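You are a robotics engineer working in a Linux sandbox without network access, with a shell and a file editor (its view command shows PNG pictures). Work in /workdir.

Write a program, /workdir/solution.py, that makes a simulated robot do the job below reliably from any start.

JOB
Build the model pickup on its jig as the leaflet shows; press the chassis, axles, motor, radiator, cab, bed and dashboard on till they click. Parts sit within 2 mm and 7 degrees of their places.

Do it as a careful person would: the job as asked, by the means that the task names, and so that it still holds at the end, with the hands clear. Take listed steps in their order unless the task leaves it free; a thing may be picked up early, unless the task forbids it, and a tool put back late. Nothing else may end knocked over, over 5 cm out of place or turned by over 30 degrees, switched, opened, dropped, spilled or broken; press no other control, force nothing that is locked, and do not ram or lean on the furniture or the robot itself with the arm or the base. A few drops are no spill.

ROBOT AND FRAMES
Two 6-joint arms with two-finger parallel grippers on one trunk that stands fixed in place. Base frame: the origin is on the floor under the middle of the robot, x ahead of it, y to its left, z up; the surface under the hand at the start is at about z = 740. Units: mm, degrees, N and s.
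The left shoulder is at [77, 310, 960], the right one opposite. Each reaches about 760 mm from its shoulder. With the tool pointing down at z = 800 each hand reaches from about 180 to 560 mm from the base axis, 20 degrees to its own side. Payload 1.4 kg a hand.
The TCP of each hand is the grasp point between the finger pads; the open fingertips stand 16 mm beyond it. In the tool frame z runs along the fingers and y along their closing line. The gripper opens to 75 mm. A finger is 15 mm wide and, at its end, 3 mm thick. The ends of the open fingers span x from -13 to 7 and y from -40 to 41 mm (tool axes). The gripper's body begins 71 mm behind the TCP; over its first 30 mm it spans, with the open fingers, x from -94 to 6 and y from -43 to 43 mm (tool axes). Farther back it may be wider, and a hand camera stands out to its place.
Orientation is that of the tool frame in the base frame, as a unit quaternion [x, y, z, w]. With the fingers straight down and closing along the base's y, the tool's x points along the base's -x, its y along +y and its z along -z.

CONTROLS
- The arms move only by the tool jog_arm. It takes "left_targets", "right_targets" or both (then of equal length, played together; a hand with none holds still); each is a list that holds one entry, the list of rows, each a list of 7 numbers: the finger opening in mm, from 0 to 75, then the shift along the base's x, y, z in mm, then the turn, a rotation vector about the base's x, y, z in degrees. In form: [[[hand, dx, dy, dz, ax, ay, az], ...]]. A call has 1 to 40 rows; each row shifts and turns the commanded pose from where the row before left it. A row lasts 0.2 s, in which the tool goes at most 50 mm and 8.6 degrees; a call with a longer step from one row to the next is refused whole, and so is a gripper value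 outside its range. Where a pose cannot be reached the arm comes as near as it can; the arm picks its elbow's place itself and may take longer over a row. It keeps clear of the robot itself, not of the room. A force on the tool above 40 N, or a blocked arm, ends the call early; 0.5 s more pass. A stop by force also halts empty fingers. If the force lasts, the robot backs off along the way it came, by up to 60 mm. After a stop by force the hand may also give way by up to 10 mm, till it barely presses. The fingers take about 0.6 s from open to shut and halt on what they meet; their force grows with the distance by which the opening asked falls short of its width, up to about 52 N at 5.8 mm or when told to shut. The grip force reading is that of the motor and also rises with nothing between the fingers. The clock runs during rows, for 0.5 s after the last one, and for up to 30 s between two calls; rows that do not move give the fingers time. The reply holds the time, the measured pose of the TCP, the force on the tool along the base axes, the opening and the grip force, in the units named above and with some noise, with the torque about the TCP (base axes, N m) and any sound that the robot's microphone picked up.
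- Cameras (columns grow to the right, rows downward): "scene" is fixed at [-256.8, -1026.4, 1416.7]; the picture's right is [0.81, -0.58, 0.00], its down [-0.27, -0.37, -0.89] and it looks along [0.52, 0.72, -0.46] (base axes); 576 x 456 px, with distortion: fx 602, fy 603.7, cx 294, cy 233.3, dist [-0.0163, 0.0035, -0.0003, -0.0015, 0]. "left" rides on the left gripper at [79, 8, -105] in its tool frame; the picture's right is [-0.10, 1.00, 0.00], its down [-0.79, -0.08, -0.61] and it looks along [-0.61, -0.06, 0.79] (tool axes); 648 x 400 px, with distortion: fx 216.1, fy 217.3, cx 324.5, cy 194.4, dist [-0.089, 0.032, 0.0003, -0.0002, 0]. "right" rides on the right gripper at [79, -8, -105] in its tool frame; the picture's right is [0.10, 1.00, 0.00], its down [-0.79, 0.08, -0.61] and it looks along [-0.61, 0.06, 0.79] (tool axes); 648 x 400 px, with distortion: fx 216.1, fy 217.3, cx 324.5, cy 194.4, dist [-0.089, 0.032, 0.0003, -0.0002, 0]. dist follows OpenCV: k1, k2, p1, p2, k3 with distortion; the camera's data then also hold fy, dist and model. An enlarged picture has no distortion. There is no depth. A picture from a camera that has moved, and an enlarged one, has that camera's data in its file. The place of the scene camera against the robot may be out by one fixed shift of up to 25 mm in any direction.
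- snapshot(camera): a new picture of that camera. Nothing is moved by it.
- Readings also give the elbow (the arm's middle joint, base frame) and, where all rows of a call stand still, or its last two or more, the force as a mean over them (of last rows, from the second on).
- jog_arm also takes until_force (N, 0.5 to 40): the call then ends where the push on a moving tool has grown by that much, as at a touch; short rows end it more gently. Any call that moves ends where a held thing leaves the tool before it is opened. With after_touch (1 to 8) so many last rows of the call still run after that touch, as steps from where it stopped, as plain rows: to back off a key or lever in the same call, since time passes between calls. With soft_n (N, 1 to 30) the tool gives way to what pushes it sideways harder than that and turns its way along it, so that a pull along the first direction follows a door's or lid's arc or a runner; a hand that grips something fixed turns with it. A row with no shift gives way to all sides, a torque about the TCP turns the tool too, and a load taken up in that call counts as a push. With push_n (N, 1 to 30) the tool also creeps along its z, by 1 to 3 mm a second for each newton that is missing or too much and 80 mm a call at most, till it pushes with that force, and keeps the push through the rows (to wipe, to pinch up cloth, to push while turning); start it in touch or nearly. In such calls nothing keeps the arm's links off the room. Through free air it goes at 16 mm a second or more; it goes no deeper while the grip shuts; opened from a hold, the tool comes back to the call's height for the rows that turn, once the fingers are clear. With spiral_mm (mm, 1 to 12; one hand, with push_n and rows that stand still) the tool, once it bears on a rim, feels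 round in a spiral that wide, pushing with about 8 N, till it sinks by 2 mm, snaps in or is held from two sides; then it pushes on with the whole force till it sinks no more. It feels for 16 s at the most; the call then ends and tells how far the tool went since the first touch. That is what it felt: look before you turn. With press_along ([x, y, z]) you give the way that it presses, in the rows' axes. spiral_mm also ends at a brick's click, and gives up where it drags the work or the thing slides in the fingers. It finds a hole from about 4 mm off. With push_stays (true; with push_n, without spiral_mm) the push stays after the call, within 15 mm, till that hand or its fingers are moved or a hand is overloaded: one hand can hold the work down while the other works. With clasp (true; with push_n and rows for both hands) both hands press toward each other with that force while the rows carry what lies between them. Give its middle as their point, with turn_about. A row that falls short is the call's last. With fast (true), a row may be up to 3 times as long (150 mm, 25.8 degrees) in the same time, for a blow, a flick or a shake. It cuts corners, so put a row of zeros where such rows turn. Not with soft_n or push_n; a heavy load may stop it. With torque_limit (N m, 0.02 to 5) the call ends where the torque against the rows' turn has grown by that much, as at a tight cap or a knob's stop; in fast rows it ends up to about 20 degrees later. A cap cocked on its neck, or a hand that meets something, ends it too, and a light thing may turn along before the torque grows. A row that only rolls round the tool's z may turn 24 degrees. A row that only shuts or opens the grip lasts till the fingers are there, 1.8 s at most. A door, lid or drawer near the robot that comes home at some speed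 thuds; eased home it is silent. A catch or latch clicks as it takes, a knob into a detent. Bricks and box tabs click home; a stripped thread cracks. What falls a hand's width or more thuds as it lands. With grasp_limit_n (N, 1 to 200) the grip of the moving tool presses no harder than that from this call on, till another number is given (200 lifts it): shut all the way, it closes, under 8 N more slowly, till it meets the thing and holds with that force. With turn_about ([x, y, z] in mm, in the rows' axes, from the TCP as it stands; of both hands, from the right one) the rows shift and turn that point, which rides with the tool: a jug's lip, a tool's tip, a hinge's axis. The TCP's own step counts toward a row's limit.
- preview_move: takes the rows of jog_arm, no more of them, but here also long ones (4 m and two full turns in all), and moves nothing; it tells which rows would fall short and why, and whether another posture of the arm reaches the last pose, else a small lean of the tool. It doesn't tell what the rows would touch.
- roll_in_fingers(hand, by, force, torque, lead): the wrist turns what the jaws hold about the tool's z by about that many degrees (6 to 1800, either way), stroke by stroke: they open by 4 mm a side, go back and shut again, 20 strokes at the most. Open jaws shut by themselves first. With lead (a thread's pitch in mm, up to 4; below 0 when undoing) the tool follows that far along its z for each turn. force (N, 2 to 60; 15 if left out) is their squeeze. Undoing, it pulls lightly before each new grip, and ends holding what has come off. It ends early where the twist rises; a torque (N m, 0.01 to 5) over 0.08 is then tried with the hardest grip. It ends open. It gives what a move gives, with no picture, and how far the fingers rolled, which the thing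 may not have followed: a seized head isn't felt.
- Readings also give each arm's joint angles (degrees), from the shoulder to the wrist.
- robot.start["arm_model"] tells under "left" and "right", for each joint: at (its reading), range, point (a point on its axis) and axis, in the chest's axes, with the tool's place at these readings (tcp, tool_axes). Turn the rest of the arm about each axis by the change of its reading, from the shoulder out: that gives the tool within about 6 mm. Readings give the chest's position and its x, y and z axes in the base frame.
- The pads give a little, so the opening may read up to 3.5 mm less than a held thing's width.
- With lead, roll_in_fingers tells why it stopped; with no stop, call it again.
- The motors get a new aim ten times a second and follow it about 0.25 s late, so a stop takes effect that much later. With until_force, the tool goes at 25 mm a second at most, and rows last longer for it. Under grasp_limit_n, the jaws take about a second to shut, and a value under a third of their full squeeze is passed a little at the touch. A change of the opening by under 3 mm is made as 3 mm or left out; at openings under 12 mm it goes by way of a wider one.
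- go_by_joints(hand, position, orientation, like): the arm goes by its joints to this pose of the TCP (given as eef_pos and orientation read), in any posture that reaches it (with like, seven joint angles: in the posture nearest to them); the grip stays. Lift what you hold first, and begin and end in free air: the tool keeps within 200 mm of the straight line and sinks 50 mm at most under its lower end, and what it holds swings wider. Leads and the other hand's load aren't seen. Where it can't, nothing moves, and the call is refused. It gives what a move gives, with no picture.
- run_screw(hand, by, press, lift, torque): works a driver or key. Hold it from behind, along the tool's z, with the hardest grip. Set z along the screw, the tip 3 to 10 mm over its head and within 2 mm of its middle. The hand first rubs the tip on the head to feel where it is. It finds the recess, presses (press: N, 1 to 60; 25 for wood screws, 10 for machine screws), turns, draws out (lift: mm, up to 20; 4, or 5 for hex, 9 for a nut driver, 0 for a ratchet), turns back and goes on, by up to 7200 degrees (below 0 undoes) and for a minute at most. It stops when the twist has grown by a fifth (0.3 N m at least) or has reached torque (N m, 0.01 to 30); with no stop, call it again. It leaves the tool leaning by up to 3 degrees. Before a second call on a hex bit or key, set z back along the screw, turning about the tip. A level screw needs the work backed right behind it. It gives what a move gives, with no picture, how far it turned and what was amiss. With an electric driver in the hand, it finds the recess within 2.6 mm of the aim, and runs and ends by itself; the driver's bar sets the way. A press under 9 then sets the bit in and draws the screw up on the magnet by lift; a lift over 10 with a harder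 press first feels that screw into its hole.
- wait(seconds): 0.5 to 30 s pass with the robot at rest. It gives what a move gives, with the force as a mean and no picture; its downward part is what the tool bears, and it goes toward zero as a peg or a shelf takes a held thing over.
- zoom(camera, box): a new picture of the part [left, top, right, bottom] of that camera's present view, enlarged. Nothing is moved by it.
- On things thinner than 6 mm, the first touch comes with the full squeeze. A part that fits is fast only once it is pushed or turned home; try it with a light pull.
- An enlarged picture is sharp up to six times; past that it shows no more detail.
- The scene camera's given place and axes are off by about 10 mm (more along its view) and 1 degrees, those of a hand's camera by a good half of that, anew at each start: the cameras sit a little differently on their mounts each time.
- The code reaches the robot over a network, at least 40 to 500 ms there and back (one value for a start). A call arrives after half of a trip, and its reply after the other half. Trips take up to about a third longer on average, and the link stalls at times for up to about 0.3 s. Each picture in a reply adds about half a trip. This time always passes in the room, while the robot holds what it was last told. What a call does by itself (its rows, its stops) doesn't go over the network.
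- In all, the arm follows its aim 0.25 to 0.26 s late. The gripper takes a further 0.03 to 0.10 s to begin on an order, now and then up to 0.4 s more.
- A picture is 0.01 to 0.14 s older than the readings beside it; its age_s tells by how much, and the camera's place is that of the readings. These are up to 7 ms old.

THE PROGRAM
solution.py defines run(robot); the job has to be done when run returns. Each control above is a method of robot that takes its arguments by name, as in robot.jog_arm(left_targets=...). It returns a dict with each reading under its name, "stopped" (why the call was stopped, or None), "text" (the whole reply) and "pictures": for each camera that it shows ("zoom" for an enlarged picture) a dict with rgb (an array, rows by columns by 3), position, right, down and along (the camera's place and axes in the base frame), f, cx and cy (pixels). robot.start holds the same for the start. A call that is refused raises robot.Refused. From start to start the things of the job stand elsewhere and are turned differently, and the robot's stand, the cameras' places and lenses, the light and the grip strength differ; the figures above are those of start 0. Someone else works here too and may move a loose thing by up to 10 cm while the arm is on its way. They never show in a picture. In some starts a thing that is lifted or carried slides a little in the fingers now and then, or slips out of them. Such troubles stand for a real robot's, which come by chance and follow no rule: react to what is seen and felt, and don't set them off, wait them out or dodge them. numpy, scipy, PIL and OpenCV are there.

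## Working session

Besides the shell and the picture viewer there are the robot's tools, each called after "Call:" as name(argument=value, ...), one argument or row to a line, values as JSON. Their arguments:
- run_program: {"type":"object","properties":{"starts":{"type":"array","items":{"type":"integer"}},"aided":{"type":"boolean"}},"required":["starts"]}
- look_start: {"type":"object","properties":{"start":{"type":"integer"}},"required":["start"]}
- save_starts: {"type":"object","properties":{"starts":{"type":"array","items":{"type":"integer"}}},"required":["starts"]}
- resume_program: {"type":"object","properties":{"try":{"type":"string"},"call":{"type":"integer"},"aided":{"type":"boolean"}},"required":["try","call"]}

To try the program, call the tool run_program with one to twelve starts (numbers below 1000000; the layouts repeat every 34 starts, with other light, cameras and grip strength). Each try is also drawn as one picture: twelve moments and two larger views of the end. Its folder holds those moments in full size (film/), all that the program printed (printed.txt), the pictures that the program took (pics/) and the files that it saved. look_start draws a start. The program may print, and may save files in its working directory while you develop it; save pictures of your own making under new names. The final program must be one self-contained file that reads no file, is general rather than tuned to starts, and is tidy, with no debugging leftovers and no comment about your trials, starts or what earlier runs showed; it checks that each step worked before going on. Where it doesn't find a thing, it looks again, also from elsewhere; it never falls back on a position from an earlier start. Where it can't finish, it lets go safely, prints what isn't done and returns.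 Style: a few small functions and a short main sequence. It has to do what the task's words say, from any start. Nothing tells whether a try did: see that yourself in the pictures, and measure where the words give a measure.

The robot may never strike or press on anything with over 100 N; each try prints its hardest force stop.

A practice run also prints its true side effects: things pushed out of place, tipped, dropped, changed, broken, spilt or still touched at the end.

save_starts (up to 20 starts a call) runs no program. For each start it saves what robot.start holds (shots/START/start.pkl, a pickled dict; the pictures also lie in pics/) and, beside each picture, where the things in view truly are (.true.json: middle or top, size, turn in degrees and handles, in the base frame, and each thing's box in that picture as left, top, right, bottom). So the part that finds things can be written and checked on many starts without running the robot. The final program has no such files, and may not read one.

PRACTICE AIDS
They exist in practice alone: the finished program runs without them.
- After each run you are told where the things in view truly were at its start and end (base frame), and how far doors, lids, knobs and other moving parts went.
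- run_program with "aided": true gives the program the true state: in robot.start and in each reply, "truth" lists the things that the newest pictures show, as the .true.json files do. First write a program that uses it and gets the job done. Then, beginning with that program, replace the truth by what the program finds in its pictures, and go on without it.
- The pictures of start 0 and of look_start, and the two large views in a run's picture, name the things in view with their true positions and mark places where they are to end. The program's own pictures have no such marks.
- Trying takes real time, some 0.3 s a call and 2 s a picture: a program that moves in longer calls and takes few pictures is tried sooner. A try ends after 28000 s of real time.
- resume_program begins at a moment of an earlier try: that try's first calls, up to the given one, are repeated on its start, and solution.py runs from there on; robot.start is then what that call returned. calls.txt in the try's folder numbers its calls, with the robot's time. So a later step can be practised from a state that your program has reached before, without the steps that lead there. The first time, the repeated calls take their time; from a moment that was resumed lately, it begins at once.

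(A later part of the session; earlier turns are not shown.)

```bash
cd /workdir && cat src/05_arm.py src/06_fitting.py src/07_kinds.py
```

```text
# ---------------------------------------------------------------- the arms

CAMERA_MOUNT = {1: pose((79.1, -7.9, -104.6), turn((-30.57, -27.72, 81.05))),
                -1: pose((79.1, 7.9, -104.6), turn((-28.45, -31.36, 91.71)))}
OPEN = 75
STIFFNESS = 1000 * np.array([80, 80, 80, 10, 10, 10])


def turning(axes, levers):
    """The steps, as columns, of points at the ends of levers that turn by a degree about axes."""
    return np.swapaxes(np.concatenate([np.radians(np.cross(axes, levers)), axes + 0 * levers], -1), -1, -2)


class Calibration:
    """Maps an arm's readings to true poses in the world, learnt from the camera's sights of the grid.

    Its values: the shoulder's pose (6), the joints' zeros (6), their give under gravity (6), their
    backlash (6) and the camera's seat on its mount (6). The joints make up for the shift that their
    zeros give the TCP in the home posture.
    """
    USUAL = np.r_[np.zeros(12), 0, 0.05, 0, 0.45, 0.4, 0, -0.13, 0, 0, 0, -0.04, 0, np.zeros(6)]
    DOUBT = np.r_[200, 200, 6, 1, 1, 1, 1, 1, 1, 3, 2, 2, 1e-3, 0.06, 0.06, 0.2, 0.5, 1e-3,
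                  0.03, 0.01, 0.01, 0.01, 0.02, 0.02, 5, 5, 5, 0.6, 0.6, 0.6]
    SCATTER = np.diag([0.4, 0.4, 0.25, 0.06, 0.06, 0.07]) ** 2
    HOME = np.array([0, 6, 100, 74, 90, 0])

    def __init__(self, side):
        self.side, self.values, self.sights = side, self.USUAL.copy(), []
        self.spread, home = np.diag(self.DOUBT ** 2), links(side, self.HOME)
        self.making_up = -self.jacobian(home, home[-1][:3, 3]) * np.c_[[1, 1, 1, 0, 0, 0]]
        self.update_frames()

    def update_frames(self):
        self.base = moved(pose(shoulder(self.side) - (260, 0, MAT_HEIGHT)), self.values[:6]) @ pose(-shoulder(self.side))
        self.zeros, self.backlash = self.values[6:12], self.values[18:24]
        self.shift, self.mount = self.making_up[:3] @ self.zeros, moved(CAMERA_MOUNT[self.side], self.values[24:])

    def jacobian(self, frames, point):
        """The step of a point of the hand for a degree of each joint."""
        axes = np.stack([frame[..., :3, k] * (self.side if k != 1 else 1) for frame, k in zip(frames, (2, 1, 1, 1, 0, 2))], -2)
        return turning(axes, point[..., None, :] - np.stack([frame[..., :3, 3] for frame in frames[:6]], -2))

    def effects(self, q, slack):
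        """How the zeros, the give and the backlash turn the joints away from their readings."""
        frames, loads = links(self.side, np.maximum(q, (-np.inf, -np.inf, 25, -np.inf, -np.inf, -np.inf))), 0
        for link, middle, weight in ((1, (0, 0, 132), 12), (2, (-50, 0, 130), 10), (3, (0, 0, 50), 4), (5, (0, 0, 70), 10)):
            rise = self.jacobian(frames, (frames[link] @ (*middle, 1))[..., :3])[..., 2, :]
            loads = loads - np.degrees(rise) * weight / 1000 * (np.arange(6) <= link)
        zeros = np.eye(6) + np.linalg.solve(self.jacobian(frames, frames[-1][..., :3, 3]) + 1e-6 * np.eye(6), self.making_up)
        return np.concatenate([zeros, np.eye(6) * loads[..., None], np.eye(6) * (slack + 0 * q)[..., None]], -1)

    def tool(self, q, slack):
        return self.base @ links(self.side, q + self.effects(q, slack) @ self.values[6:24])[-1]

    def linear(self, q, effects):
        """Camera poses for the readings, and how they change with the values."""
        frames = [self.base @ frame for frame in links(self.side, q + effects @ self.values[6:24])]
        camera = frames[-1] @ self.mount
        base, seat = np.tile(np.eye(6), (2, len(q), 1, 1))
        base[:, :, 3:] = turning(np.eye(3), camera[:, None, :3, 3] - apply(self.base, shoulder(self.side)))
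        seat[:, :3, :3] = seat[:, 3:, 3:] = frames[-1][:, :3, :3]
        return camera, np.concatenate([base, self.jacobian(frames, camera[:, :3, 3]) @ effects, seat], 2)

    def doubt(self, q, slack):
        """Covariance of the camera's pose as told by a reading."""
        jacobian = self.linear(q[None], self.effects(q, slack)[None])[1][0]
        return jacobian @ self.spread @ jacobian.T + self.SCATTER

    def learn(self, q, slack, camera, spread):
        self.sights.append((q, self.effects(q, slack), camera, np.linalg.inv(spread + self.SCATTER)))
        q, effects, seen, weight = map(np.array, zip(*self.sights))
        for _ in range(3 if len(q) < 20 else 1):
            told, jacobian = self.linear(q, effects)
            error = step_to(told, seen)[..., None]
            surprise = (np.swapaxes(error, 1, 2) @ weight @ error) if len(q) > 8 else 0
            weighted = np.swapaxes(jacobian, 1, 2) @ (weight / np.sqrt(1 + surprise / 20))
            self.spread = np.linalg.inv((weighted @ jacobian).sum(0) + np.diag(self.DOUBT ** -2))
            self.values += self.spread @ ((weighted @ error).sum(0)[:, 0] - (self.values - self.USUAL) / self.DOUBT ** 2)
            self.update_frames()


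class Arm:
    """One arm, moved to poses of the world."""

    def __init__(self, robot, name):
        self.robot, self.name, self.side = robot, name, 1 if name == "right" else -1
        self.calibration = Calibration(self.side)
        self.q, self.slack, self.clicks, self.mat = None, np.zeros(6), 0, np.log([90, 80, 120], dtype=np.float32)
        self.last_sight = np.zeros(6), np.zeros(6)
        self.note(robot.start)
        self.aim, self.opening = self.reading, OPEN
        self.load, self.load_in_view = None, None

    def note(self, reply):
        self.reading = pose(reply[self.name + "_eef_pos"], Rotation.from_quat(reply[self.name + "_orientation"]).as_matrix())
        q = joints_for(self.side, self.reading)
        if self.q is not None:
            self.slack = np.clip(self.slack + (q - self.q) / 0.14, -1, 1)
        self.q, self.gap, self.reply = q, reply[self.name + "_finger_gap"], reply
        self.force = np.array(reply.get(self.name + "_mean force", reply[self.name + "_ft_force"]))
        self.clicks += sum(line.startswith("heard") and "snap" in line for line in reply["text"].splitlines())

    def remainder(self, q):
        """What the calibration left unexplained in the last sight; it holds only near that posture."""
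        seen_at, step = self.last_sight
        return step * np.exp(-norm(q - seen_at) ** 2 / 25 ** 2)

    @property
    def tool(self):
        return moved(self.calibration.tool(self.q, self.slack), self.remainder(self.q))

    @property
    def held(self):
        """The load's pose in the tool's frame. It is kept in the camera's, in which it was seen."""
        return self.calibration.mount @ self.load_in_view

    def hold(self, load, held):
        self.load, self.load_in_view = load, inv(self.calibration.mount) @ held

    def rough_joints(self, tools):
        return joints_for(self.side, moved(inv(self.calibration.base) @ tools, -self.calibration.shift)) - self.calibration.zeros

    def joints(self, tools):
        """The joint readings at which the tool has these poses, backlash left aside."""
        q = rough = self.rough_joints(tools)
        for _ in range(3):
            q = q + (rough - self.rough_joints(self.calibration.tool(q, 0))).clip(-4, 4)
        return q

    def exact_joints(self, tool):
        q = self.joints(moved(tool, -self.remainder(self.rough_joints(tool))))
        way = q - (self.q + self.calibration.backlash * self.slack)
        return q - self.calibration.backlash * np.where(abs(way) > 0.03, np.sign(way), self.slack)

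    def margin(self, tools):
        """How far the joints, as read and as they truly stand, are from their stops in these poses."""
        read, true = self.rough_joints(tools), joints_for(self.side, inv(self.calibration.base) @ tools)
        return np.min([joint_margin(read), joint_margin(true), read[..., 2] - STRETCHED - norm(self.calibration.shift)], 0)

    def raised(self, q, height, inward):
        """The posture with the tool at least at a height, and drawn toward the shoulder."""
        tool = self.calibration.tool(q, 0)
        way = unit((apply(self.calibration.base, shoulder(self.side)) - tool[:3, 3]) * (1, 1, 0))
        step = inward * way + Z * max(0, height - tool[2, 3])
        return self.joints(moved(tool, step)) if step.any() else q

    def play(self, aims, **options):
        """Runs through commanded poses of the base frame; tells whether the arm kept up with them."""
        for first in range(0, len(aims), 40):
            path = np.array([self.aim, *aims[first:first + 40]])
            rows = np.c_[np.full(len(path) - 1, self.opening), step_to(path[:-1], path[1:])]
            reply = self.robot.jog_arm(**{self.name + "_targets": [rows.round(4).tolist()]}, **options)
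            self.note(reply)
            self.aim = path[-1]
            if reply["stopped"] or "short" in reply["text"]:
                self.aim = self.reading
                return False
        return True

    def through(self, postures, rest=1, stride=40, **options):
        """Moves by the joints through the postures, in rows of at most the stride."""
        aims, start = [], joints_for(self.side, self.aim)
        for goal in postures:
            count = 1
            while True:
                path = links(self.side, np.linspace(start, goal, count + 1))[-1]
                steps = step_to(path[:-1], path[1:])
                need = max(norm(steps[:, :3], axis=1).max() / stride, norm(steps[:, 3:], axis=1).max() / 8.3)
                if need <= 1:
                    break
                count = max(count + 1, int(count * need))
            aims, start = aims + list(path[1:]), goal
        return self.play(aims + aims[-1:] * rest, **options)

    def straight(self, goal, stride=15, **options):
        """Moves in a straight line to a pose."""
        start = self.tool
        step = step_to(start, goal)
        count = int(norm(step[:3]) / 30) + 1
        between = [self.joints(moved(start, step * k / count)) for k in range(1, count)]
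        return self.through(between + [self.exact_joints(goal)], stride=stride, **options)

    @property
    def lead(self):
        """How far the joints' aim is ahead of them, which is what their friction takes."""
        return joints_for(self.side, self.aim) - self.q

    def creep(self, goal, way, tolerance):
        """Goes on against the way to a pose nearby; while it ends off the line, it backs up and comes again."""
        run_up = self.joints(moved(goal, 10 * way)) - self.joints(goal)
        for gain, shares in ((1, (0.2, 0)), *[(0.6, (1, 0.6, 0.3, 0))] * 5):
            aim = joints_for(self.side, self.aim) + gain * (self.exact_joints(goal) - self.q)
            self.through([aim + share * run_up for share in shares])
            miss = step_to(self.tool, goal)[:3]
            print("      creep", miss)
            if norm(np.cross(miss, way)) < tolerance and abs(miss @ way) < 2 * tolerance:
                break

    def pushing(self, q, force, point):
        """The aim at which the soft joints, held up in a posture, push with a force at a point."""
        frames = [self.calibration.base @ frame for frame in links(self.side, q)]
        torque = np.degrees(force @ self.calibration.jacobian(frames, point - self.calibration.base[:3, :3] @ self.calibration.shift)[:3])
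        return q + np.degrees(torque / STIFFNESS)

    def grip(self, opening, rows=4):
        self.opening = opening
        return self.play([self.aim] * rows)

    def look(self):
        """A wide picture. The grid in it corrects the camera's pose and teaches the calibration."""
        view = View(self.robot.snapshot(camera=self.name)["pictures"][self.name], self.tool @ self.calibration.mount)
        doubt = np.sqrt(np.diag(self.calibration.doubt(self.q, self.slack)))
        fit = camera_from_grid(view, (2 * doubt[2], 2 * doubt[3:].max()))
        view.sure, view.hand = False, [(jaws_shape(round(self.gap)), self.tool)]
        view.mat = self.mat = mat_colour(view.rgb, self.mat)
        if fit is None:
            return view
        told, view.camera = view.camera, fit[0]
        if doubt[:2].max() > 3.5:
            shift = cells_off(view)
            if shift is None:
                view.camera = told
                return view
            view.camera[:2, 3] -= shift
        elif (abs(step_to(told, view.camera)) > 6 * np.hypot(doubt, np.sqrt(np.diag(fit[1])))).any():
            view.camera = told
            return view
        self.calibration.learn(self.q, self.slack, view.camera, fit[1])
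        tool = self.calibration.tool(self.q, self.slack)
        told, scatter = tool @ self.calibration.mount, 4 * Calibration.SCATTER
        view.camera = moved(told, scatter @ np.linalg.solve(scatter + fit[1], step_to(told, view.camera)))
        self.last_sight = self.q, step_to(tool, view.camera @ inv(self.calibration.mount))
        view.sure, view.hand = True, [(jaws_shape(round(self.gap)), self.tool)]
        return view

    def enlarge(self, view, pixels):
        """An enlarged picture that holds some pixels of the wide view that was just taken."""
        pixels = np.clip(pixels, 0, view.size)
        low, high = pixels.min(0), pixels.max(0)
        half = view.size / 2 * np.clip(((high - low) / view.size).max(), 1 / 6, 1)
        middle = np.clip((low + high) / 2, half, view.size - half)
        box = np.r_[middle - half, middle + half].round().astype(int).tolist()
        close = View(self.robot.zoom(camera=self.name, box=box)["pictures"]["zoom"], view.camera)
        close.sure, close.hand, close.mat = view.sure, view.hand, view.mat
        return close


# ---------------------------------------------------------------- fitting shapes to pictures

def tones(view):
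    """The picture on a scale on which an edge is about as strong in a shadow as in the light."""
    if not hasattr(view, "tones"):
        view.tones = np.log(cv2.GaussianBlur(view.rgb.astype(np.float32), (0, 0), 0.8) + 25)
    return view.tones


def in_sight(view, points, around):
    """Which world points lie in the picture and are not hidden by the (shape, pose) pairs around."""
    eye, seen = view.camera[:3, 3], view.inside(view.pixels(points), 3)
    for shape, frame in [*around, *getattr(view, "hand", ())]:
        back, tried = inv(frame), np.flatnonzero(seen)
        seen[tried] = ~shape.hides(apply(back, points[tried]), apply(back, eye))
    return seen


def edge_profiles(shape, frame, view, around, reach, step, most):
    """For the shape's edge points in a view: their weights, how a step of its pose moves them across their
    edges, and how clear an edge the picture has at each offset across them (offsets in mm at the shape)."""
    edges = shape.seen_edges(apply(inv(frame), view.camera[:3, 3]))
    edges = edges[::len(edges) // most + 1]
    points = apply(frame, edges[:, :3])
    seen = in_sight(view, points, around)
    edges, points = edges[seen], points[seen]
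    if len(points) < 3:
        return np.zeros(0), np.zeros((0, 6)), np.zeros((0, 2 * round(reach / step) + 1), np.float32)
    along, ways = edges[:, 4:7] @ frame[:3, :3].T, unit(points - view.camera[:3, 3])
    across = unit(np.cross(along, ways))
    pixels = view.pixels(points)
    per_across, per_along = view.pixels(points + across) - pixels, view.pixels(points + np.cross(ways, across)) - pixels
    scale = np.median(norm(per_across, axis=1))
    offsets = np.arange(-round(reach / step) - 1, round(reach / step) + 2) * step
    image = tones(view) if step * scale < 1.5 else cv2.GaussianBlur(tones(view), (0, 0), 0.5 * step * scale)
    line = pixels[:, None] + per_across[:, None] * offsets[:, None]
    lanes = [sample(image, line + per_along[:, None] * k * max(0.5, 1.5 / scale)) for k in (-1, 0, 1)]
    slope = norm(sum(lane[:, 2:] - lane[:, :-2] for lane in lanes), axis=2) / 6 * max(1, 1 / (step * scale))
    wobble = norm((lanes[0] - lanes[2])[:, 1:-1], axis=2) / 3
    floor = cv2.blur(slope, (2 * round(max(0.8, 5 / scale) / step) + 1, 1))
    clear = np.maximum(slope - 0.8 * floor - 0.5 * wobble, 0) * view.inside(line[:, 1:-1])
    weight = np.minimum(edges[:, 3], 1.5) * norm(np.cross(along, ways), axis=1)
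    lever = points - apply(frame, shape.middle)
    return weight, np.c_[across, np.radians(np.cross(lever, across))], clear / (clear + 0.04)


def gather_profiles(shape, frame, views, around, reach, step, most):
    return map(np.concatenate, zip(*(edge_profiles(shape, frame, view, around, reach, step, most) for view in views)))


def stepped(shape, frame, step):
    """The pose after a step about the shape's middle."""
    return moved(frame @ pose(shape.middle), step) @ pose(-shape.middle)


def search_edges(shape, frame, views, spread, around):
    """The pose within the spread (a covariance) at which the shape's edges best meet those of the pictures."""
    sigma = np.sqrt(np.diag(spread))
    reach = min(2.5 * np.hypot(sigma[:3].max(), np.radians(sigma[3:].max()) * shape.radius), 12) + 0.5
    step = max(reach / 30, 0.15)
    weight, jacobian, clear = gather_profiles(shape, frame, views, around, reach, step, 500 // len(views) + 60)
    if len(weight) < 10:
        return frame
    rng, root = np.random.default_rng(0), np.linalg.cholesky(spread)
    start = np.arange(len(weight)) * (clear.shape[1] + 2)
    best = np.zeros((1, 6))
    for width, count in ((1, 1500), (0.35, 700), (0.15, 500), (0.06, 400)):
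        blurred = cv2.GaussianBlur(cv2.dilate(clear, np.ones((1, 2 * round(width * reach / step / 14) + 1))), (0, 0),
                                   0.5 + width * reach / step / 20, sigmaY=1e-3)
        table = np.pad(blurred - blurred.mean(1, keepdims=True), ((0, 0), (1, 1))).ravel()
        tries = np.r_[best, best[rng.integers(len(best), size=count)] + width * rng.normal(size=(count, 6))]
        offsets = np.rint((tries @ (jacobian @ root / step).T).clip(-clear.shape[1] // 2, clear.shape[1] // 2 + 1)).astype(int)
        score = table[offsets + start + clear.shape[1] // 2 + 1] @ weight / weight.sum() - 0.002 * (tries ** 2).sum(1)
        best = tries[np.argsort(-score)[:12]]
    return stepped(shape, frame, root @ best[0])


def settle_edges(shape, frame, views, guess, spread, around):
    """Least squares on the nearest edges. Gives the pose, its covariance and the share of edges that were found."""
    scale = max(view.focal[0] / norm(view.camera[:3, 3] - frame[:3, 3]) for view in views)
    step, prior = max(0.1, 0.5 / scale), np.linalg.inv(spread)
    weight, jacobian, clear = gather_profiles(shape, frame, views, around, 14 * step, step, 500)
    if len(weight) < 10:
        return frame, spread, 0.0
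    offsets, change = np.arange(-14, 15) * step, np.zeros(6)
    off_guess = step_to(guess @ pose(shape.middle), frame @ pose(shape.middle))
    for width in np.array([5, 5, 4, 4, 3, 3, 2.5, 2.5, 2.5, 2.5]) * step:
        near = clear ** 2 * np.exp(-0.5 * ((offsets - (jacobian @ change)[:, None]) / width) ** 2)
        found, trust = near @ offsets / (near.sum(1) + 1e-9), weight * near.max(1) / (4 * step) ** 2
        information = jacobian.T @ (jacobian * trust[:, None]) + prior
        change = np.linalg.solve(information, jacobian.T @ (trust * found) - prior @ off_guess)
    return stepped(shape, frame, change), np.linalg.inv(information), weight @ np.sqrt(near.max(1)) / weight.sum()


def fit(shape, guess, views, spread, around=()):
    frame = search_edges(shape, guess, views, spread, around)
    frame = settle_edges(shape, frame, views, guess, spread, around)[0]
    return settle_edges(shape, frame, views, guess, spread, around)


def doubt(*sigmas):
    return np.diag(np.square(sigmas, dtype=float))


# ---------------------------------------------------------------- kinds of things and how they can lie

ONE_WAY, TWO_WAYS = spin(2, [0]), spin(2, [0, 180])
ROUND = (spin(1, np.arange(0, 360, 15)) @ TWO_WAYS[:, None]).reshape(-1, 4, 4)


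@dataclass(eq=False)
class Kind:
    """A kind of thing. The turns leave it as it is; a grip is (closing axis, width, cost, places between the pads)."""
    name: str
    shape: Shape
    count: int = 1
    turns: np.ndarray = field(default_factory=lambda: ONE_WAY)
    grips: tuple = ()

    @cached_property
    def weight_middle(self):
        return np.average(self.shape.middles, 0, [solid.hull.volume for solid in self.shape.solids])

    @cached_property
    def rests(self):
        """Its poses at rest on a flat top, upright first, each with the tilt at which it topples."""
        hull, middle, found = ConvexHull(self.shape.corners), self.weight_middle, []
        for down in np.r_[[-Z], np.unique(hull.equations[:, :3].round(3), axis=0)]:
            rest = pose(rotation=Rotation.align_vectors([-Z], [down])[0].as_matrix())
            corners = apply(rest, self.shape.outline)
            rest[:3, 3] = -np.r_[apply(rest, middle)[:2], corners[:, 2].min()]
            corners = apply(rest, self.shape.outline)
            foot = cv2.convexHull(corners[corners[:, 2] < 0.25, :2].astype(np.float32))
            found.append((rest, np.degrees(np.arctan2(cv2.pointPolygonTest(foot, (0, 0), True), apply(rest, middle)[2]))))
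        rests = found[:1]
        for rest, steadiness in sorted(found[1:], key=lambda item: -item[1]) if self.grips else ():
            if steadiness > 7 and all(((other @ self.turns)[:, 2, :3] @ rest[2, :3]).max() < 0.95 for other, _ in rests):
                rests.append((rest, steadiness))
        return rests


JIG = Kind("jig", jig_shape())
RACK = Kind("rack", rack_shape(), turns=TWO_WAYS)
LEAFLET = Kind("leaflet", leaflet_shape())
CHASSIS = Kind("chassis", chassis_shape(), grips=((Y, 43.6, 0, (0, 0, 6)), (Y, 43.6, 2, (-20, 0, 6), (20, 0, 6))))
AXLE = Kind("axle", axle_shape(), 2, TWO_WAYS, ((X, 11.8, 0, (0, 0, 6)), (X, 11.8, 1, (0, -10, 6), (0, 10, 6))))
WHEEL = Kind("wheel", wheel_shape(), 4, ROUND, ((X, 46, 0, (0, 0, 0)),))
MOTOR = Kind("motor", motor_shape(), grips=((X, 41.6, 0, (0, 0, 20)), (Y, 43, 5, (0, 0, 17))))
RADIATOR = Kind("radiator", radiator_shape(), grips=((X, 9.1, 0, (0, 0, 30)), (Y, 35.6, 1, (0, 0, 9), (0, 0, 13)),
                                                     (Z, 40.8, 4, (0, 0, 20.4))))
CAB = Kind("cab", cab_shape(), grips=((Y, 60, 0, (0, 0, 18)), (X, 65.8, 2, (0, 0, 20)), (X, 2.7, 3, (-31.5, 0, 21)),
                                      (X, 18.1, 3, (23.9, 0, 21))))
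SEAT = Kind("seat", seat_shape(), 2, grips=((turn((0, -5.5, 0)) @ X, 6.8, 0, (-10, 0, 28.5)), (Y, 22.2, 1, (-10, 0, 28.5), (-9, 0, 18)),
                                            (Y, 21.6, 1, (0, 0, 7)), (X, 23.8, 3, (0, 0, 7))))
DASHBOARD = Kind("dashboard", dashboard_shape(), grips=((Y, 57.2, 0, (0, 0, 6)), (X, 17.6, 0.5, (0, -3, 6), (0, -9, 6))))
WINDSHIELD = Kind("windshield", windshield_shape(), 1, TWO_WAYS, ((X, 11.6, 0, (0, 0, 5.3)), (Y, 53.2, 1, (0, 0, 5.3))))
BED = Kind("bed", bed_shape(), grips=((Y, 56, 0, (0, 0, 20)), (Y, 56, 1, (15, 0, 20)), (X, 59.8, 1, (0, 0, 18)),
                                      (X, 2.9, 3, (-28.4, 0, 22))))
TANK = Kind("tank", tank_shape(), 1, TWO_WAYS, ((Y, 38, 0, (0, 0, 17.5)), (X, 20.6, 1, (0, 0, 17.5))))
ROLL_BAR = Kind("roll bar", roll_bar_shape(), 1, TWO_WAYS, ((Y, 45.4, 0, (0, 0, 27), (0, 0, 17)), (X, 5.4, 2, (0, -15, 37), (0, 15, 37)),
                                                            (X, 13, 2, (0, 0, 5.5))))
BUMPER = Kind("bumper", bumper_shape(), 2, grips=((X, 11.6, 0, (0, 0, 6)), (Y, 66, 1, (0, 0, 6), (4, 0, 6)), (Z, 11.4, 1, (0, 0, 5.7))))
KINDS = [JIG, RACK, LEAFLET, CHASSIS, AXLE, WHEEL, MOTOR, RADIATOR, CAB, SEAT, DASHBOARD, WINDSHIELD, BED, TANK, ROLL_BAR, BUMPER]


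@dataclass(eq=False)
class Slot:
    """A part's place in the jig's frame; it slides in against the way by the depth."""
    kind: Kind
    place: np.ndarray
    clicks: bool = False
    way: np.ndarray = field(default_factory=lambda: Z)
    depth: float = 6


def leaflet_steps():
    chassis = pose((0, 0, 32))
    cab, bed = chassis @ pose((-13, 0, 10)), chassis @ pose((-79, 0, 10))
    return [Slot(CHASSIS, chassis, True),
            *(Slot(AXLE, chassis @ pose((x, 0, 10)), True) for x in (98, -88)),
            *(Slot(WHEEL, chassis @ pose((x, 42 * side, 15)), way=side * Y, depth=16) for x in (98, -88) for side in (1, -1)),
            Slot(MOTOR, chassis @ pose((47, 0, 10)), True),
            Slot(RADIATOR, chassis @ pose((81, 0, 10)), True),
            Slot(CAB, cab, True),
            *(Slot(SEAT, cab @ pose((-15, y, 9))) for y in (13.5, -13.5)),
            Slot(DASHBOARD, cab @ pose((24, 0, 28)), True),
            Slot(WINDSHIELD, cab @ pose((24, 0, 38))),
            Slot(BED, bed, True),
            Slot(TANK, bed @ pose((-11, 0, 16))),
            Slot(ROLL_BAR, bed @ pose((18, 0, 16))),
            *(Slot(BUMPER, chassis @ spin(2, yaw) @ pose((117, 0, 10))) for yaw in (0, 180))]
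```

```bash
cd /workdir && cat src/08_bench.py src/09_finding.py
```

```text
# ---------------------------------------------------------------- the bench and the room on it

@dataclass(eq=False)
class Thing:
    kind: Kind
    pose: np.ndarray
    spread: np.ndarray = None
    quality: float = 0.0
    loose: bool = True

    @property
    def middle(self):
        return apply(self.pose, self.kind.shape.middle)

    @property
    def evidence(self):
        """How much of the pictures it explains; parts stand upright more often than not."""
        eyes = apply(inv(self.pose), self.middle + 500 * (spin(2, [0, 120, 240]) @ spin(1, 30))[:, :3, 2])
        length = np.mean([self.kind.shape.seen_edges(eye)[:, 3].sum() for eye in eyes])
        return (self.quality - 0.4 + 0.04 * (self.pose[2, 2] > 0.9)) * length ** 0.6

    @property
    def footprint(self):
        return cv2.convexHull(apply(self.pose, self.kind.shape.outline)[:, :2].astype(np.float32))[:, 0]

    @property
    def heights(self):
        return np.percentile(apply(self.pose, self.kind.shape.outline)[:, 2], (0, 100))


def ground(points):
    """Height of the mat or the table under points."""
    on_mat = (abs(points[..., 0] - MAT_DEPTH / 2) < MAT_DEPTH / 2 + 3) & (abs(points[..., 1]) < MAT_HALF_WIDTH + 3)
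    return np.where(on_mat, 0.0, -MAT_THICKNESS)


def room_in(shape, frame, points, reach):
    """How near the points come to a shape, up to the reach."""
    local = apply(inv(frame), points)
    near = ((local > shape.corners.min(0) - reach) & (local < shape.corners.max(0) + reach)).all(1)
    return shape.depth(local[near], reach).min(initial=reach)


def room_below(corners, frames):
    points = apply(frames, corners)
    return (points[..., 2] - ground(points)).min(-1)


def arm_balls(arm, q):
    """Middles of balls of 55 mm that cover the forearm."""
    frames = links(arm.side, q)
    elbow, wrist = (apply(arm.calibration.base, frames[k][..., :3, 3]) for k in (2, 3))
    return np.stack([wrist + share * (elbow - wrist) for share in (0, 0.25, 0.5)], -2)


def room_at_trunk(arm, tools):
    """How near the hand comes to the shelf on which the arms stand."""
    points = apply(inv(arm.calibration.base) @ tools, np.r_[hand_shape(50).outline, hand_shape(50).edges[::25, :3]])
    return np.minimum(np.maximum(points[..., 0] - 162, points[..., 2] - 858), points[..., 0] - 130).min(-1)


class Bench:
    """What stands on the table."""

    def __init__(self, arms):
        self.arms = arms
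        self.things, self.clutter, self.views = [], np.zeros((0, 3)), []

    def around(self, *but):
        return [(thing.kind.shape, thing.pose) for thing in self.things if thing not in but]

    def points(self, *but):
        return np.vstack([self.clutter, *(apply(frame, shape.cloud) for shape, frame in self.around(*but))])

    def room_on_way(self, arm, postures, points):
        """The least room of the arm and of its load in these postures."""
        tools, least = arm.calibration.tool(postures, 0), 15.0
        shapes = [(hand_shape(round(max(arm.gap, arm.opening))), pose())] + ([(arm.load.kind.shape, arm.held)] if arm.load else [])
        for tool, balls in zip(tools, arm_balls(arm, postures)):
            for shape, held in shapes:
                high = points[points[:, 2] > apply(tool @ held, shape.outline)[:, 2].min() - least]
                least = min(least, room_in(shape, tool @ held, high, least), room_below(shape.outline, tool @ held))
            high = points[points[:, 2] > balls[:, 2].min() - 70]
            least = min(least, norm(high[:, None] - balls, axis=2).min(initial=np.inf) - 55)
        return min(least, room_at_trunk(arm, tools).min())

    def park(self, arm):
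        if norm(arm.reading[:3, 3] - parked(arm)[:3, 3]) > 50:
            self.travel_alone(arm, arm.calibration.base @ parked(arm))

    def travel(self, arm, tool):
        """Moves an arm through free air to a pose, with the other one out of the way; tells whether it got there."""
        for other in self.arms:
            if other is not arm:
                self.park(other)
        return self.travel_alone(arm, tool)

    def travel_alone(self, arm, tool):
        """Takes the lowest way that leaves room."""
        points, start, goal, ways = self.points(arm.load), arm.q, arm.exact_joints(tool), []
        needed = self.room_on_way(arm, np.array([start, goal]), points) - 1
        for height, inward in ((0, 0), (70, 0), (100, 0), (130, 0), (170, 0), (130, 50), (170, 100), (220, 150)):
            stops = [start, *(arm.raised(q, height, inward) for q in (start, goal)), goal]
            postures = np.vstack([np.linspace(a, b, int(abs(b - a).max() / 2.5) + 2) for a, b in zip(stops, stops[1:])])
            ways.append((self.room_on_way(arm, postures, points) if joint_margin(postures).min() > 0 else -99, stops))
            if ways[-1][0] >= needed:
                break
        stops = max(ways, key=lambda way: way[0])[1]
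        return arm.through([q for last, q in zip(stops, stops[1:]) if abs(q - last).max() > 0.01] or [goal], rest=2)

    def vantages(self, arm, spots, distance):
        """Reachable tool poses in which the camera looks at one of the spots past the fingers."""
        angles = np.array(list(itertools.product(range(-165, 180, 15), range(-45, 60, 15), (-30, 0, 30))))
        tools = tool_down((0, 0, 0), *angles.T)
        cameras = tools @ arm.calibration.mount
        places = np.array(spots)[:, None] - apply(cameras, [distance * unit(np.array([0, -0.45, 1]))])[:, 0]
        tools = pose(places, tools[:, :3, :3]).reshape(-1, 4, 4)
        usable = (joint_margin(arm.joints(tools)) > 5) & (room_at_trunk(arm, tools) > 15)
        usable &= (inv(arm.calibration.base) @ tools @ arm.calibration.mount)[:, 0, 3] > 175
        return tools[usable & (room_below(hand_shape(OPEN).outline, tools) > 30)]

    def go_and_look(self, arm, tools, spots, views, least_height=0):
        """Takes a picture from the one of the poses that adds most to what the views show of the spots."""
        cameras, spots = tools @ arm.calibration.mount, np.array(spots)
        worth, ways = worth_of_sight(cameras, spots)
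        for view in views:
            known, known_ways = worth_of_sight(view.camera[None], spots)
            worth *= 1 - 0.95 * np.minimum(known, 1) * np.exp(5 * ((ways * known_ways).sum(-1) - 1))
        postures, points = arm.joints(tools), self.points()
        worth = worth.mean(1) * (1 - abs(postures - arm.q).max(1) / 600)
        worth *= room_below(hand_shape(OPEN).outline, tools) > least_height
        for k in np.argsort(-worth)[:300]:
            if worth[k] > 0 and self.room_on_way(arm, postures[k:k + 1], points) >= 15:
                self.travel(arm, tools[k])
                return arm.look()
        return None


def worth_of_sight(cameras, spots):
    """How well cameras see spots (steeply, from near by, and clear of the hand), and from which directions."""
    local, ways = apply(inv(cameras), spots), unit(cameras[:, None, :3, 3] - spots)
    x, y = np.moveaxis(local[..., :2] / np.maximum(local[..., 2:], 1), -1, 0)
    free = (abs(x) < 1.4) & (y > -0.85) & (y < np.where(abs(x) > 0.9, 0.8, -0.05))
    return free * np.clip((ways[..., 2] - 0.4) / 0.35, 0, 1) * 300 / np.maximum(norm(local, axis=-1), 250), ways


# ---------------------------------------------------------------- finding things

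# Mean and spread of log(red / green), log(blue / green) and log(green), each against the mat's.
PAINTS = np.array([(-0.11, -0.37, -0.7, 0.05, 0.10, 0.55), (-0.11, -0.40, 0.7, 0.05, 0.07, 0.30), (-0.09, -0.33, 0.2, 0.06, 0.16, 0.60),
                   (-0.12, -0.36, 0.4, 0.05, 0.09, 0.55), (1.00, -0.45, -0.7, 0.45, 0.28, 0.70), (0.12, -1.40, 0.0, 0.13, 0.45, 0.80),
                   (0.15, -0.85, 0.1, 0.09, 0.17, 0.65), (0.02, -0.65, 0.2, 0.10, 0.14, 0.80), (-0.5, -0.08, 0.2, 0.15, 0.11, 0.60),
                   (-0.23, -0.30, 0.1, 0.08, 0.13, 0.45)], np.float32)
BACKGROUNDS = np.array([(0, 0, 0, 0.035, 0.07, 0.25), (0.02, 0.06, -0.5, 0.04, 0.08, 0.3), (-0.02, -0.62, 0.6, 0.05, 0.09, 0.3)], np.float32)
EDGE_WAYS = np.r_[spin(2, np.arange(8) * 22.5)[:, :3, 0], [Z]]
CELL, LEVEL = 2, 3
RIMS = (-X, 0, 0), (Y, MAT_HALF_WIDTH, 0), (-Y, MAT_HALF_WIDTH, 0), (-X, TABLE_RIM, -MAT_THICKNESS)


def paint_odds(view):
    """For each pixel and paint, how much more it looks like that paint than like the bare bench (0 to 1);
    last, how much it looks like the bare bench."""
    if not hasattr(view, "odds"):
        red, green, blue = np.moveaxis(np.log(cv2.GaussianBlur(view.rgb, (0, 0), 0.7).astype(np.float32) + 4) - view.mat, -1, 0)
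        hues = red - green, blue - green, green
        *paints, lit, shaded, wood = (np.exp(-0.5 * sum(((hue - mean) / spread) ** 2 for hue, mean, spread in zip(hues, row, row[3:])))
                                      for row in np.r_[PAINTS, BACKGROUNDS])
        bare = 3 * (lit + shaded + wood)
        view.odds = (255 * np.dstack([paint / (paint + bare * (k != WOOD) + 0.05) for k, paint in enumerate(paints)]
                                     + [bare / (bare + 0.1)])).astype(np.uint8)
    return view.odds


def clues(view):
    """The paints' odds and the strength of edges along each of the edge ways, as planes of a picture, all
    weighed by how well the pixels see the bench; last, that weight."""
    rows, columns = np.indices(view.size[::-1], np.float32)
    rays = unit(np.dstack([(np.dstack([columns, rows]) - view.centre) / view.focal, 1 + 0 * rows])).astype(np.float32)
    down = -rays @ view.camera[2, :3].astype(np.float32)
    weight = np.clip((down - 0.4) / 0.35, 0, 1) * down * np.float32(view.focal[0] / view.camera[2, 3])
    weight *= cv2.erode(view.shown, np.ones((7, 7)))
    dx, dy = (cv2.Sobel(tones(view), -1, *order, scale=1 / 8) for order in ((1, 0), (0, 1)))
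    xx, yy, xy = ((a * b).sum(2) for a, b in ((dx, dx), (dy, dy), (dx, dy)))
    strength, angle = np.sqrt(xx + yy), np.arctan2(2 * xy, xx - yy) / 2
    strength = np.maximum(strength - 0.6 * cv2.blur(strength, (9, 9)) - 0.015, 0)
    across = unit(np.cross(rays, np.dstack([-np.sin(angle), np.cos(angle), 0 * angle])))
    ways = (EDGE_WAYS @ view.camera[:3, :3]).T.astype(np.float32)
    match = np.maximum(1 - (across @ ways) ** 2 / (0.16 * (1.02 - (rays @ ways) ** 2)), 0)
    width = 2 * round(1.2 * view.focal[0] / view.camera[2, 3]) + 1
    edges = cv2.dilate(match * (255 * strength / (strength + 0.04))[..., None], cv2.getStructuringElement(cv2.MORPH_ELLIPSE, (width, width)))
    return np.dstack([paint_odds(view), edges, 1 + 0 * rows]) * weight[..., None]


class Space:
    """What the views show, on average, in each cell of the space just over a part of the bench."""

    def __init__(self, views, low, high):
        self.low, size = np.array(low, float), tuple(np.subtract(high, low).astype(int) // CELL)
        self.places = np.dstack(np.meshgrid(*(start + CELL * np.arange(count) for start, count in zip(low, size))))
        heights = np.arange(-MAT_THICKNESS, 49, LEVEL)
        sums = np.zeros((len(heights), size[1], size[0], len(PAINTS) + len(EDGE_WAYS) + 2), np.float32)
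        for view in map(View.straightened, views):
            planes, lens = clues(view), view.lens @ inv(view.camera)[:3]
            for total, z in zip(sums, heights):
                warp = lens @ np.array([[CELL, 0, low[0]], [0, CELL, low[1]], [0, 0, z], [0, 0, 1]])
                total += cv2.warpPerspective(planes, warp, size, flags=cv2.INTER_LINEAR | cv2.WARP_INVERSE_MAP)
        means = np.moveaxis(sums[..., :-1] / (sums[..., -1:] + 0.1), -1, 1).astype(np.uint8)
        self.ground, steps = ground(self.places), MAT_THICKNESS // LEVEL
        self.cells = np.ascontiguousarray(np.where(self.ground == 0, means[steps:], means[:-steps]))
        self.seen = (sums[steps, ..., -1] > 0.3) & (self.places[..., 0] > -TABLE_RIM - 12)

    def beside(self, things, margin):
        """The cells that lie by a margin outside of the things' footprints."""
        covered = np.zeros(self.seen.shape, np.uint8)
        for thing in things:
            cv2.fillConvexPoly(covered, np.rint((thing.footprint - self.low) / CELL).astype(np.int32), 1)
        return cv2.distanceTransform(1 - covered, cv2.DIST_L2, 3) * CELL > margin

    def unexplained(self, things):
        """The cells in or near which there is something other than the things."""
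        bare = cv2.erode(self.cells[1:5, len(PAINTS)].min(0), np.ones((3, 3))) > 150
        return self.seen & ~bare & self.beside(things, 4)

    def clutter(self, things):
        """Points of whatever else stands here: no view sees the bare bench through them."""
        solid = (self.cells[1:, len(PAINTS)] < 25) & self.seen & self.beside(things, 12) & (self.places[..., 0] > 5 - TABLE_RIM)
        solid = np.array([cv2.morphologyEx(level.astype(np.uint8), cv2.MORPH_OPEN, np.ones((3, 3))) for level in solid])
        levels = np.cumprod(solid, 0).sum(0)[::2, ::2]
        tops = np.where(levels == len(solid), 90, (levels + 1) * LEVEL) * (levels > 0)
        return np.vstack([np.c_[self.places[::2, ::2][tops > z], np.full((tops > z).sum(), z + 3)] for z in range(0, 90, 6)])

    def match(self, marks, yaws, cells):
        """The mean of the planes at the marks (x, y, z, plane), turned by the yaws and set at the cells."""
        turns, which = np.unique(yaws, return_inverse=True)
        dx, dy, level = np.moveaxis(np.rint(apply(spin(2, turns), marks[:, :3]) / (CELL, CELL, LEVEL)), -1, 0)
        first = len(PAINTS) + 1
        planes = np.where((marks[:, 3] >= first) & (marks[:, 3] < first + 8),
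                          first + np.rint(marks[:, 3] - first + turns[:, None] / 22.5) % 8, marks[:, 3])
        offsets = (np.stack([level, planes, dy, dx], -1) @ self.cells.strides).astype(np.int32)
        total = np.zeros(np.broadcast_shapes(which.shape, cells.shape), np.int16)
        for offset in offsets.T:
            total += self.cells.take(offset[which] + cells, mode="clip")
        return total / np.float32(255 * len(marks))

    def scores(self, kind, rest, wanted):
        """For the wanted cells, how well a kind of thing in one of its rests fits there, and at which yaw."""
        frame, marks = kind.rests[rest][0], pattern(kind, rest)
        alike = np.sum((frame @ kind.turns)[:, 2, :3] @ frame[2, :3] > 0.99)
        yaws = np.linspace(0, 360 / alike, int(np.clip(1.6 * kind.shape.radius, 36, 120) / alike) + 2)[:-1, None]
        cells = np.flatnonzero(wanted).astype(np.int32)[None]
        for every, keep in ((12, 40000), (4, 6000), (1, 6000)):
            on_edges, on_skin, beside = (self.match(some[every // 2::every], yaws, cells) for some in marks)
            score = (on_edges + 0.5 * (on_skin - beside)).ravel()
            best = np.argpartition(-score, min(keep, len(score) - 1))[:keep]
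            yaws, cells = (np.broadcast_to(values, on_edges.shape).ravel()[best] for values in (yaws, cells))
        order = np.argsort(score[best])
        found = np.zeros((2, wanted.size))
        found[:, cells[order]] = score[best][order], yaws[order]
        return found.reshape(2, *wanted.shape)

    def guesses(self, kind, wanted, count):
        """The most likely poses of a kind of thing with its middle over the wanted cells."""
        paint = np.bincount(pattern(kind, 0)[1][:, 3].astype(int)).argmax()
        width = 2 * int(kind.shape.radius / CELL / 2) + 1
        wanted = wanted & (cv2.dilate(self.cells[1:8, paint].max(0), np.ones((width, width))) > 60)
        found = []
        for rest, (frame, _) in enumerate(kind.rests if wanted.any() else ()):
            score, yaw = self.scores(kind, rest, wanted)
            found += [(score[at] + 0.03 * (rest == 0), spin(2, yaw[at], (*self.places[at], self.ground[at])) @ frame)
                      for at in map(tuple, np.argwhere((score > 0.25) & (score >= cv2.dilate(score, np.ones((9, 9))))))]
        return sorted(found, key=lambda guess: -guess[0])[:count]


def spread_out(rows, weights, count):
    """So many of the rows, drawn evenly by their weights."""
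    return rows[np.searchsorted(np.cumsum(weights), (np.arange(count) + 0.5) / count * weights.sum())]


@lru_cache(None)
def pattern(kind, rest):
    """Marks (x, y, z, plane) for a thing at rest as seen from above: on its edges, on its skin, and beside it."""
    shape, frame = kind.shape, kind.rests[rest][0]
    ways = np.r_[[Z], (spin(2, np.arange(15, 360, 60)) @ spin(1, 30))[:, :3, 2]]
    eyes = apply(inv(frame), 1000 * ways)
    edges = np.vstack([shape.seen_edges(eye) for eye in eyes])
    along, places = edges[:, 4:7] @ frame[:3, :3].T, apply(frame, edges[:, :3])
    upright = abs(along[:, 2]) > 0.85
    way = np.where(upright, 8, np.degrees(np.arctan2(along[:, 1], along[:, 0])) / 22.5 % 8 * 0.999)
    weights = edges[:, 3] * np.where(upright, 0.5, abs(along[:, 2]) < 0.45) * (places[:, 2] < 48)
    on_edges = spread_out(np.c_[places, len(PAINTS) + 1 + way], weights, 80)
    skins = [shape.seen_skin(eye, 3) for eye in eyes]
    weights = np.concatenate([skin[:, 3:6] @ unit(eye) for skin, eye in zip(skins, eyes)]).clip(0)
    skin = np.vstack(skins)
    places = apply(frame, skin[:, :3])
    on_skin = spread_out(np.c_[places, skin[:, 7]], weights * (places[:, 2] < 48), 50)
    beside = np.repeat(on_edges[:, :3], 8, 0) + 5 * np.tile(spin(2, np.arange(0, 360, 45))[:, :3, 0], (len(on_edges), 1))
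    covered = np.mean([shape.hides(apply(inv(frame), beside - 100 * way), eye) for way, eye in zip(ways, eyes)], 0)
    paint = np.bincount(on_skin[:, 3].astype(int)).argmax()
    return on_edges, on_skin, spread_out(np.c_[beside, np.full(len(beside), paint)], (covered < 0.3) * (1 - covered), 40)


def best_views(views, points, count):
    """The views that together show the points best: sharply, wholly and from different sides."""
    middle = points.mean(0)
    ways = np.array([view.camera[:3, 3] - middle for view in views])
    worth = np.array([view.focal[0] * view.inside(view.pixels(points)).mean() ** 3 for view in views]) / norm(ways, axis=1)
    worth = np.sqrt(worth) * np.clip(unit(ways)[:, 2] - 0.2, 0.01, 0.5)
    checked, chosen = np.zeros(len(views), bool), []
    while len(chosen) < count and worth.max() > 0.02:
        k = worth.argmax()
        if checked[k]:
            chosen.append(views[k])
            worth *= 1 - np.exp(12 * (unit(ways) @ unit(ways[k]) - 1))
        else:
            worth[k] *= in_sight(views[k], points, ()).mean() ** 3
            checked[k] = True
    return chosen


def paint_support(shape, frame, views, around):
    """How well the pictures' colours agree with those of the shape, from 0 to 1."""
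    total = np.array([0, 1e-6])
    for view in views:
        eye = apply(inv(frame), view.camera[:3, 3])
        skin = shape.seen_skin(eye, len(shape.skin) // 400 + 1)
        skin = skin[in_sight(view, apply(frame, skin[:, :3]), around)]
        column, row = np.rint(view.pixels(apply(frame, skin[:, :3]))).astype(int).T
        weight = (skin[:, 3:6] * unit(eye - skin[:, :3])).sum(1)
        total += weight @ paint_odds(view)[row, column, skin[:, 7].astype(int)] / 255, weight.sum()
    return total[0] / total[1]


def ways_to_lie(shape, frame):
    """A pose, and the same tipped over the mat's rim or the table's edge if it is near them; each with its doubt."""
    middle, found = apply(frame, shape.middle), []
    corners = apply(frame, shape.outline)
    for outward, rim, height in RIMS:
        beyond = corners @ outward - rim
        if beyond.min() < 4 and middle @ outward - rim > -6:
            for tilt in (0, 11, 22):
                tipped = stepped(shape, frame, np.r_[0, 0, 0, tilt * np.cross(Z, outward)])
                lowest = (apply(tipped, shape.outline)[:, 2].min() + MAT_THICKNESS) if tilt and not height else 0
                found.append((moved(tipped, -lowest * Z), doubt(2.5, 2.5, 2.5, 5, 5, 6)))
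    loose = np.clip(shape.radius / 25, 1.5, 6)
    spread = doubt(loose, loose, 2 if shape is WHEEL.shape else 0.6, *np.minimum((1, 1, 5), np.array((50, 50, 200)) / shape.radius))
    return found or [(frame @ pose(shift * Y), spread) for shift in (range(-50, 51, 20) if shape is LEAFLET.shape else (0,))]


def examine(kind, guess, views, around, count=4):
    """The thing that fits the views best near a guess, with the quality of its fit."""
    shape, fits = kind.shape, []
    points = apply(guess, shape.cloud[::len(shape.cloud) // 30])
    views = best_views(views, points[points[:, 2] < 120], count)
    for start, spread in ways_to_lie(shape, guess) if views else ():
        frame, spread, support = fit(shape, start, views, spread, around)
        fits.append(Thing(kind, frame, spread, support + 0.3 * (paint_support(shape, frame, views, around) - 0.6)))
    return max(fits, key=lambda thing: thing.quality, default=Thing(kind, guess))


def clash(first, second):
    """Whether two things cannot both be there."""
    (low, high), (other_low, other_high) = first.heights, second.heights
    if {first.kind, second.kind} == {WHEEL, RACK} or low > other_high or other_low > high:
        return False
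    shared = cv2.intersectConvexConvex(first.footprint, second.footprint)[0]
    return shared > 0.25 * min(cv2.contourArea(first.footprint), cv2.contourArea(second.footprint))


def choose(candidates, missing):
    """The candidates that together explain the pictures best, with no more of a kind than are missing."""
    candidates = [thing for thing in candidates if thing.quality > 0.45]
    if not candidates:
        return []
    rows = [[thing.kind is kind for thing in candidates] for kind in missing]
    rows += [[thing in pair for thing in candidates] for pair in itertools.combinations(candidates, 2) if clash(*pair)]
    most = [*missing.values(), *[1] * (len(rows) - len(missing))]
    gains = np.array([thing.evidence for thing in candidates])
    taken = milp(-gains, integrality=1, bounds=(0, 1), constraints=(np.array(rows, float), 0, most)).x
    return [thing for thing, share in zip(candidates, taken) if share > 0.5]


def find_things(space, views, missing, known):
    """Finds things, so many of each kind as are missing, beside those that are known."""
    candidates, found = [], []
    for _ in range(3):
        there = known + found
        for kind, count in missing.items():
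            wanted = space.unexplained([thing for thing in there if (thing.kind, kind) != (RACK, WHEEL)]) if kind.grips else space.seen
            for _, guess in space.guesses(kind, wanted, count + 2):
                candidate = examine(kind, guess, views, [(thing.kind.shape, thing.pose) for thing in there])
                if not any(clash(candidate, thing) for thing in known):
                    candidates.append(candidate)
        found = choose(candidates, missing)
        if sum(thing.quality > 0.57 for thing in found) == sum(missing.values()):
            break
    return found
```

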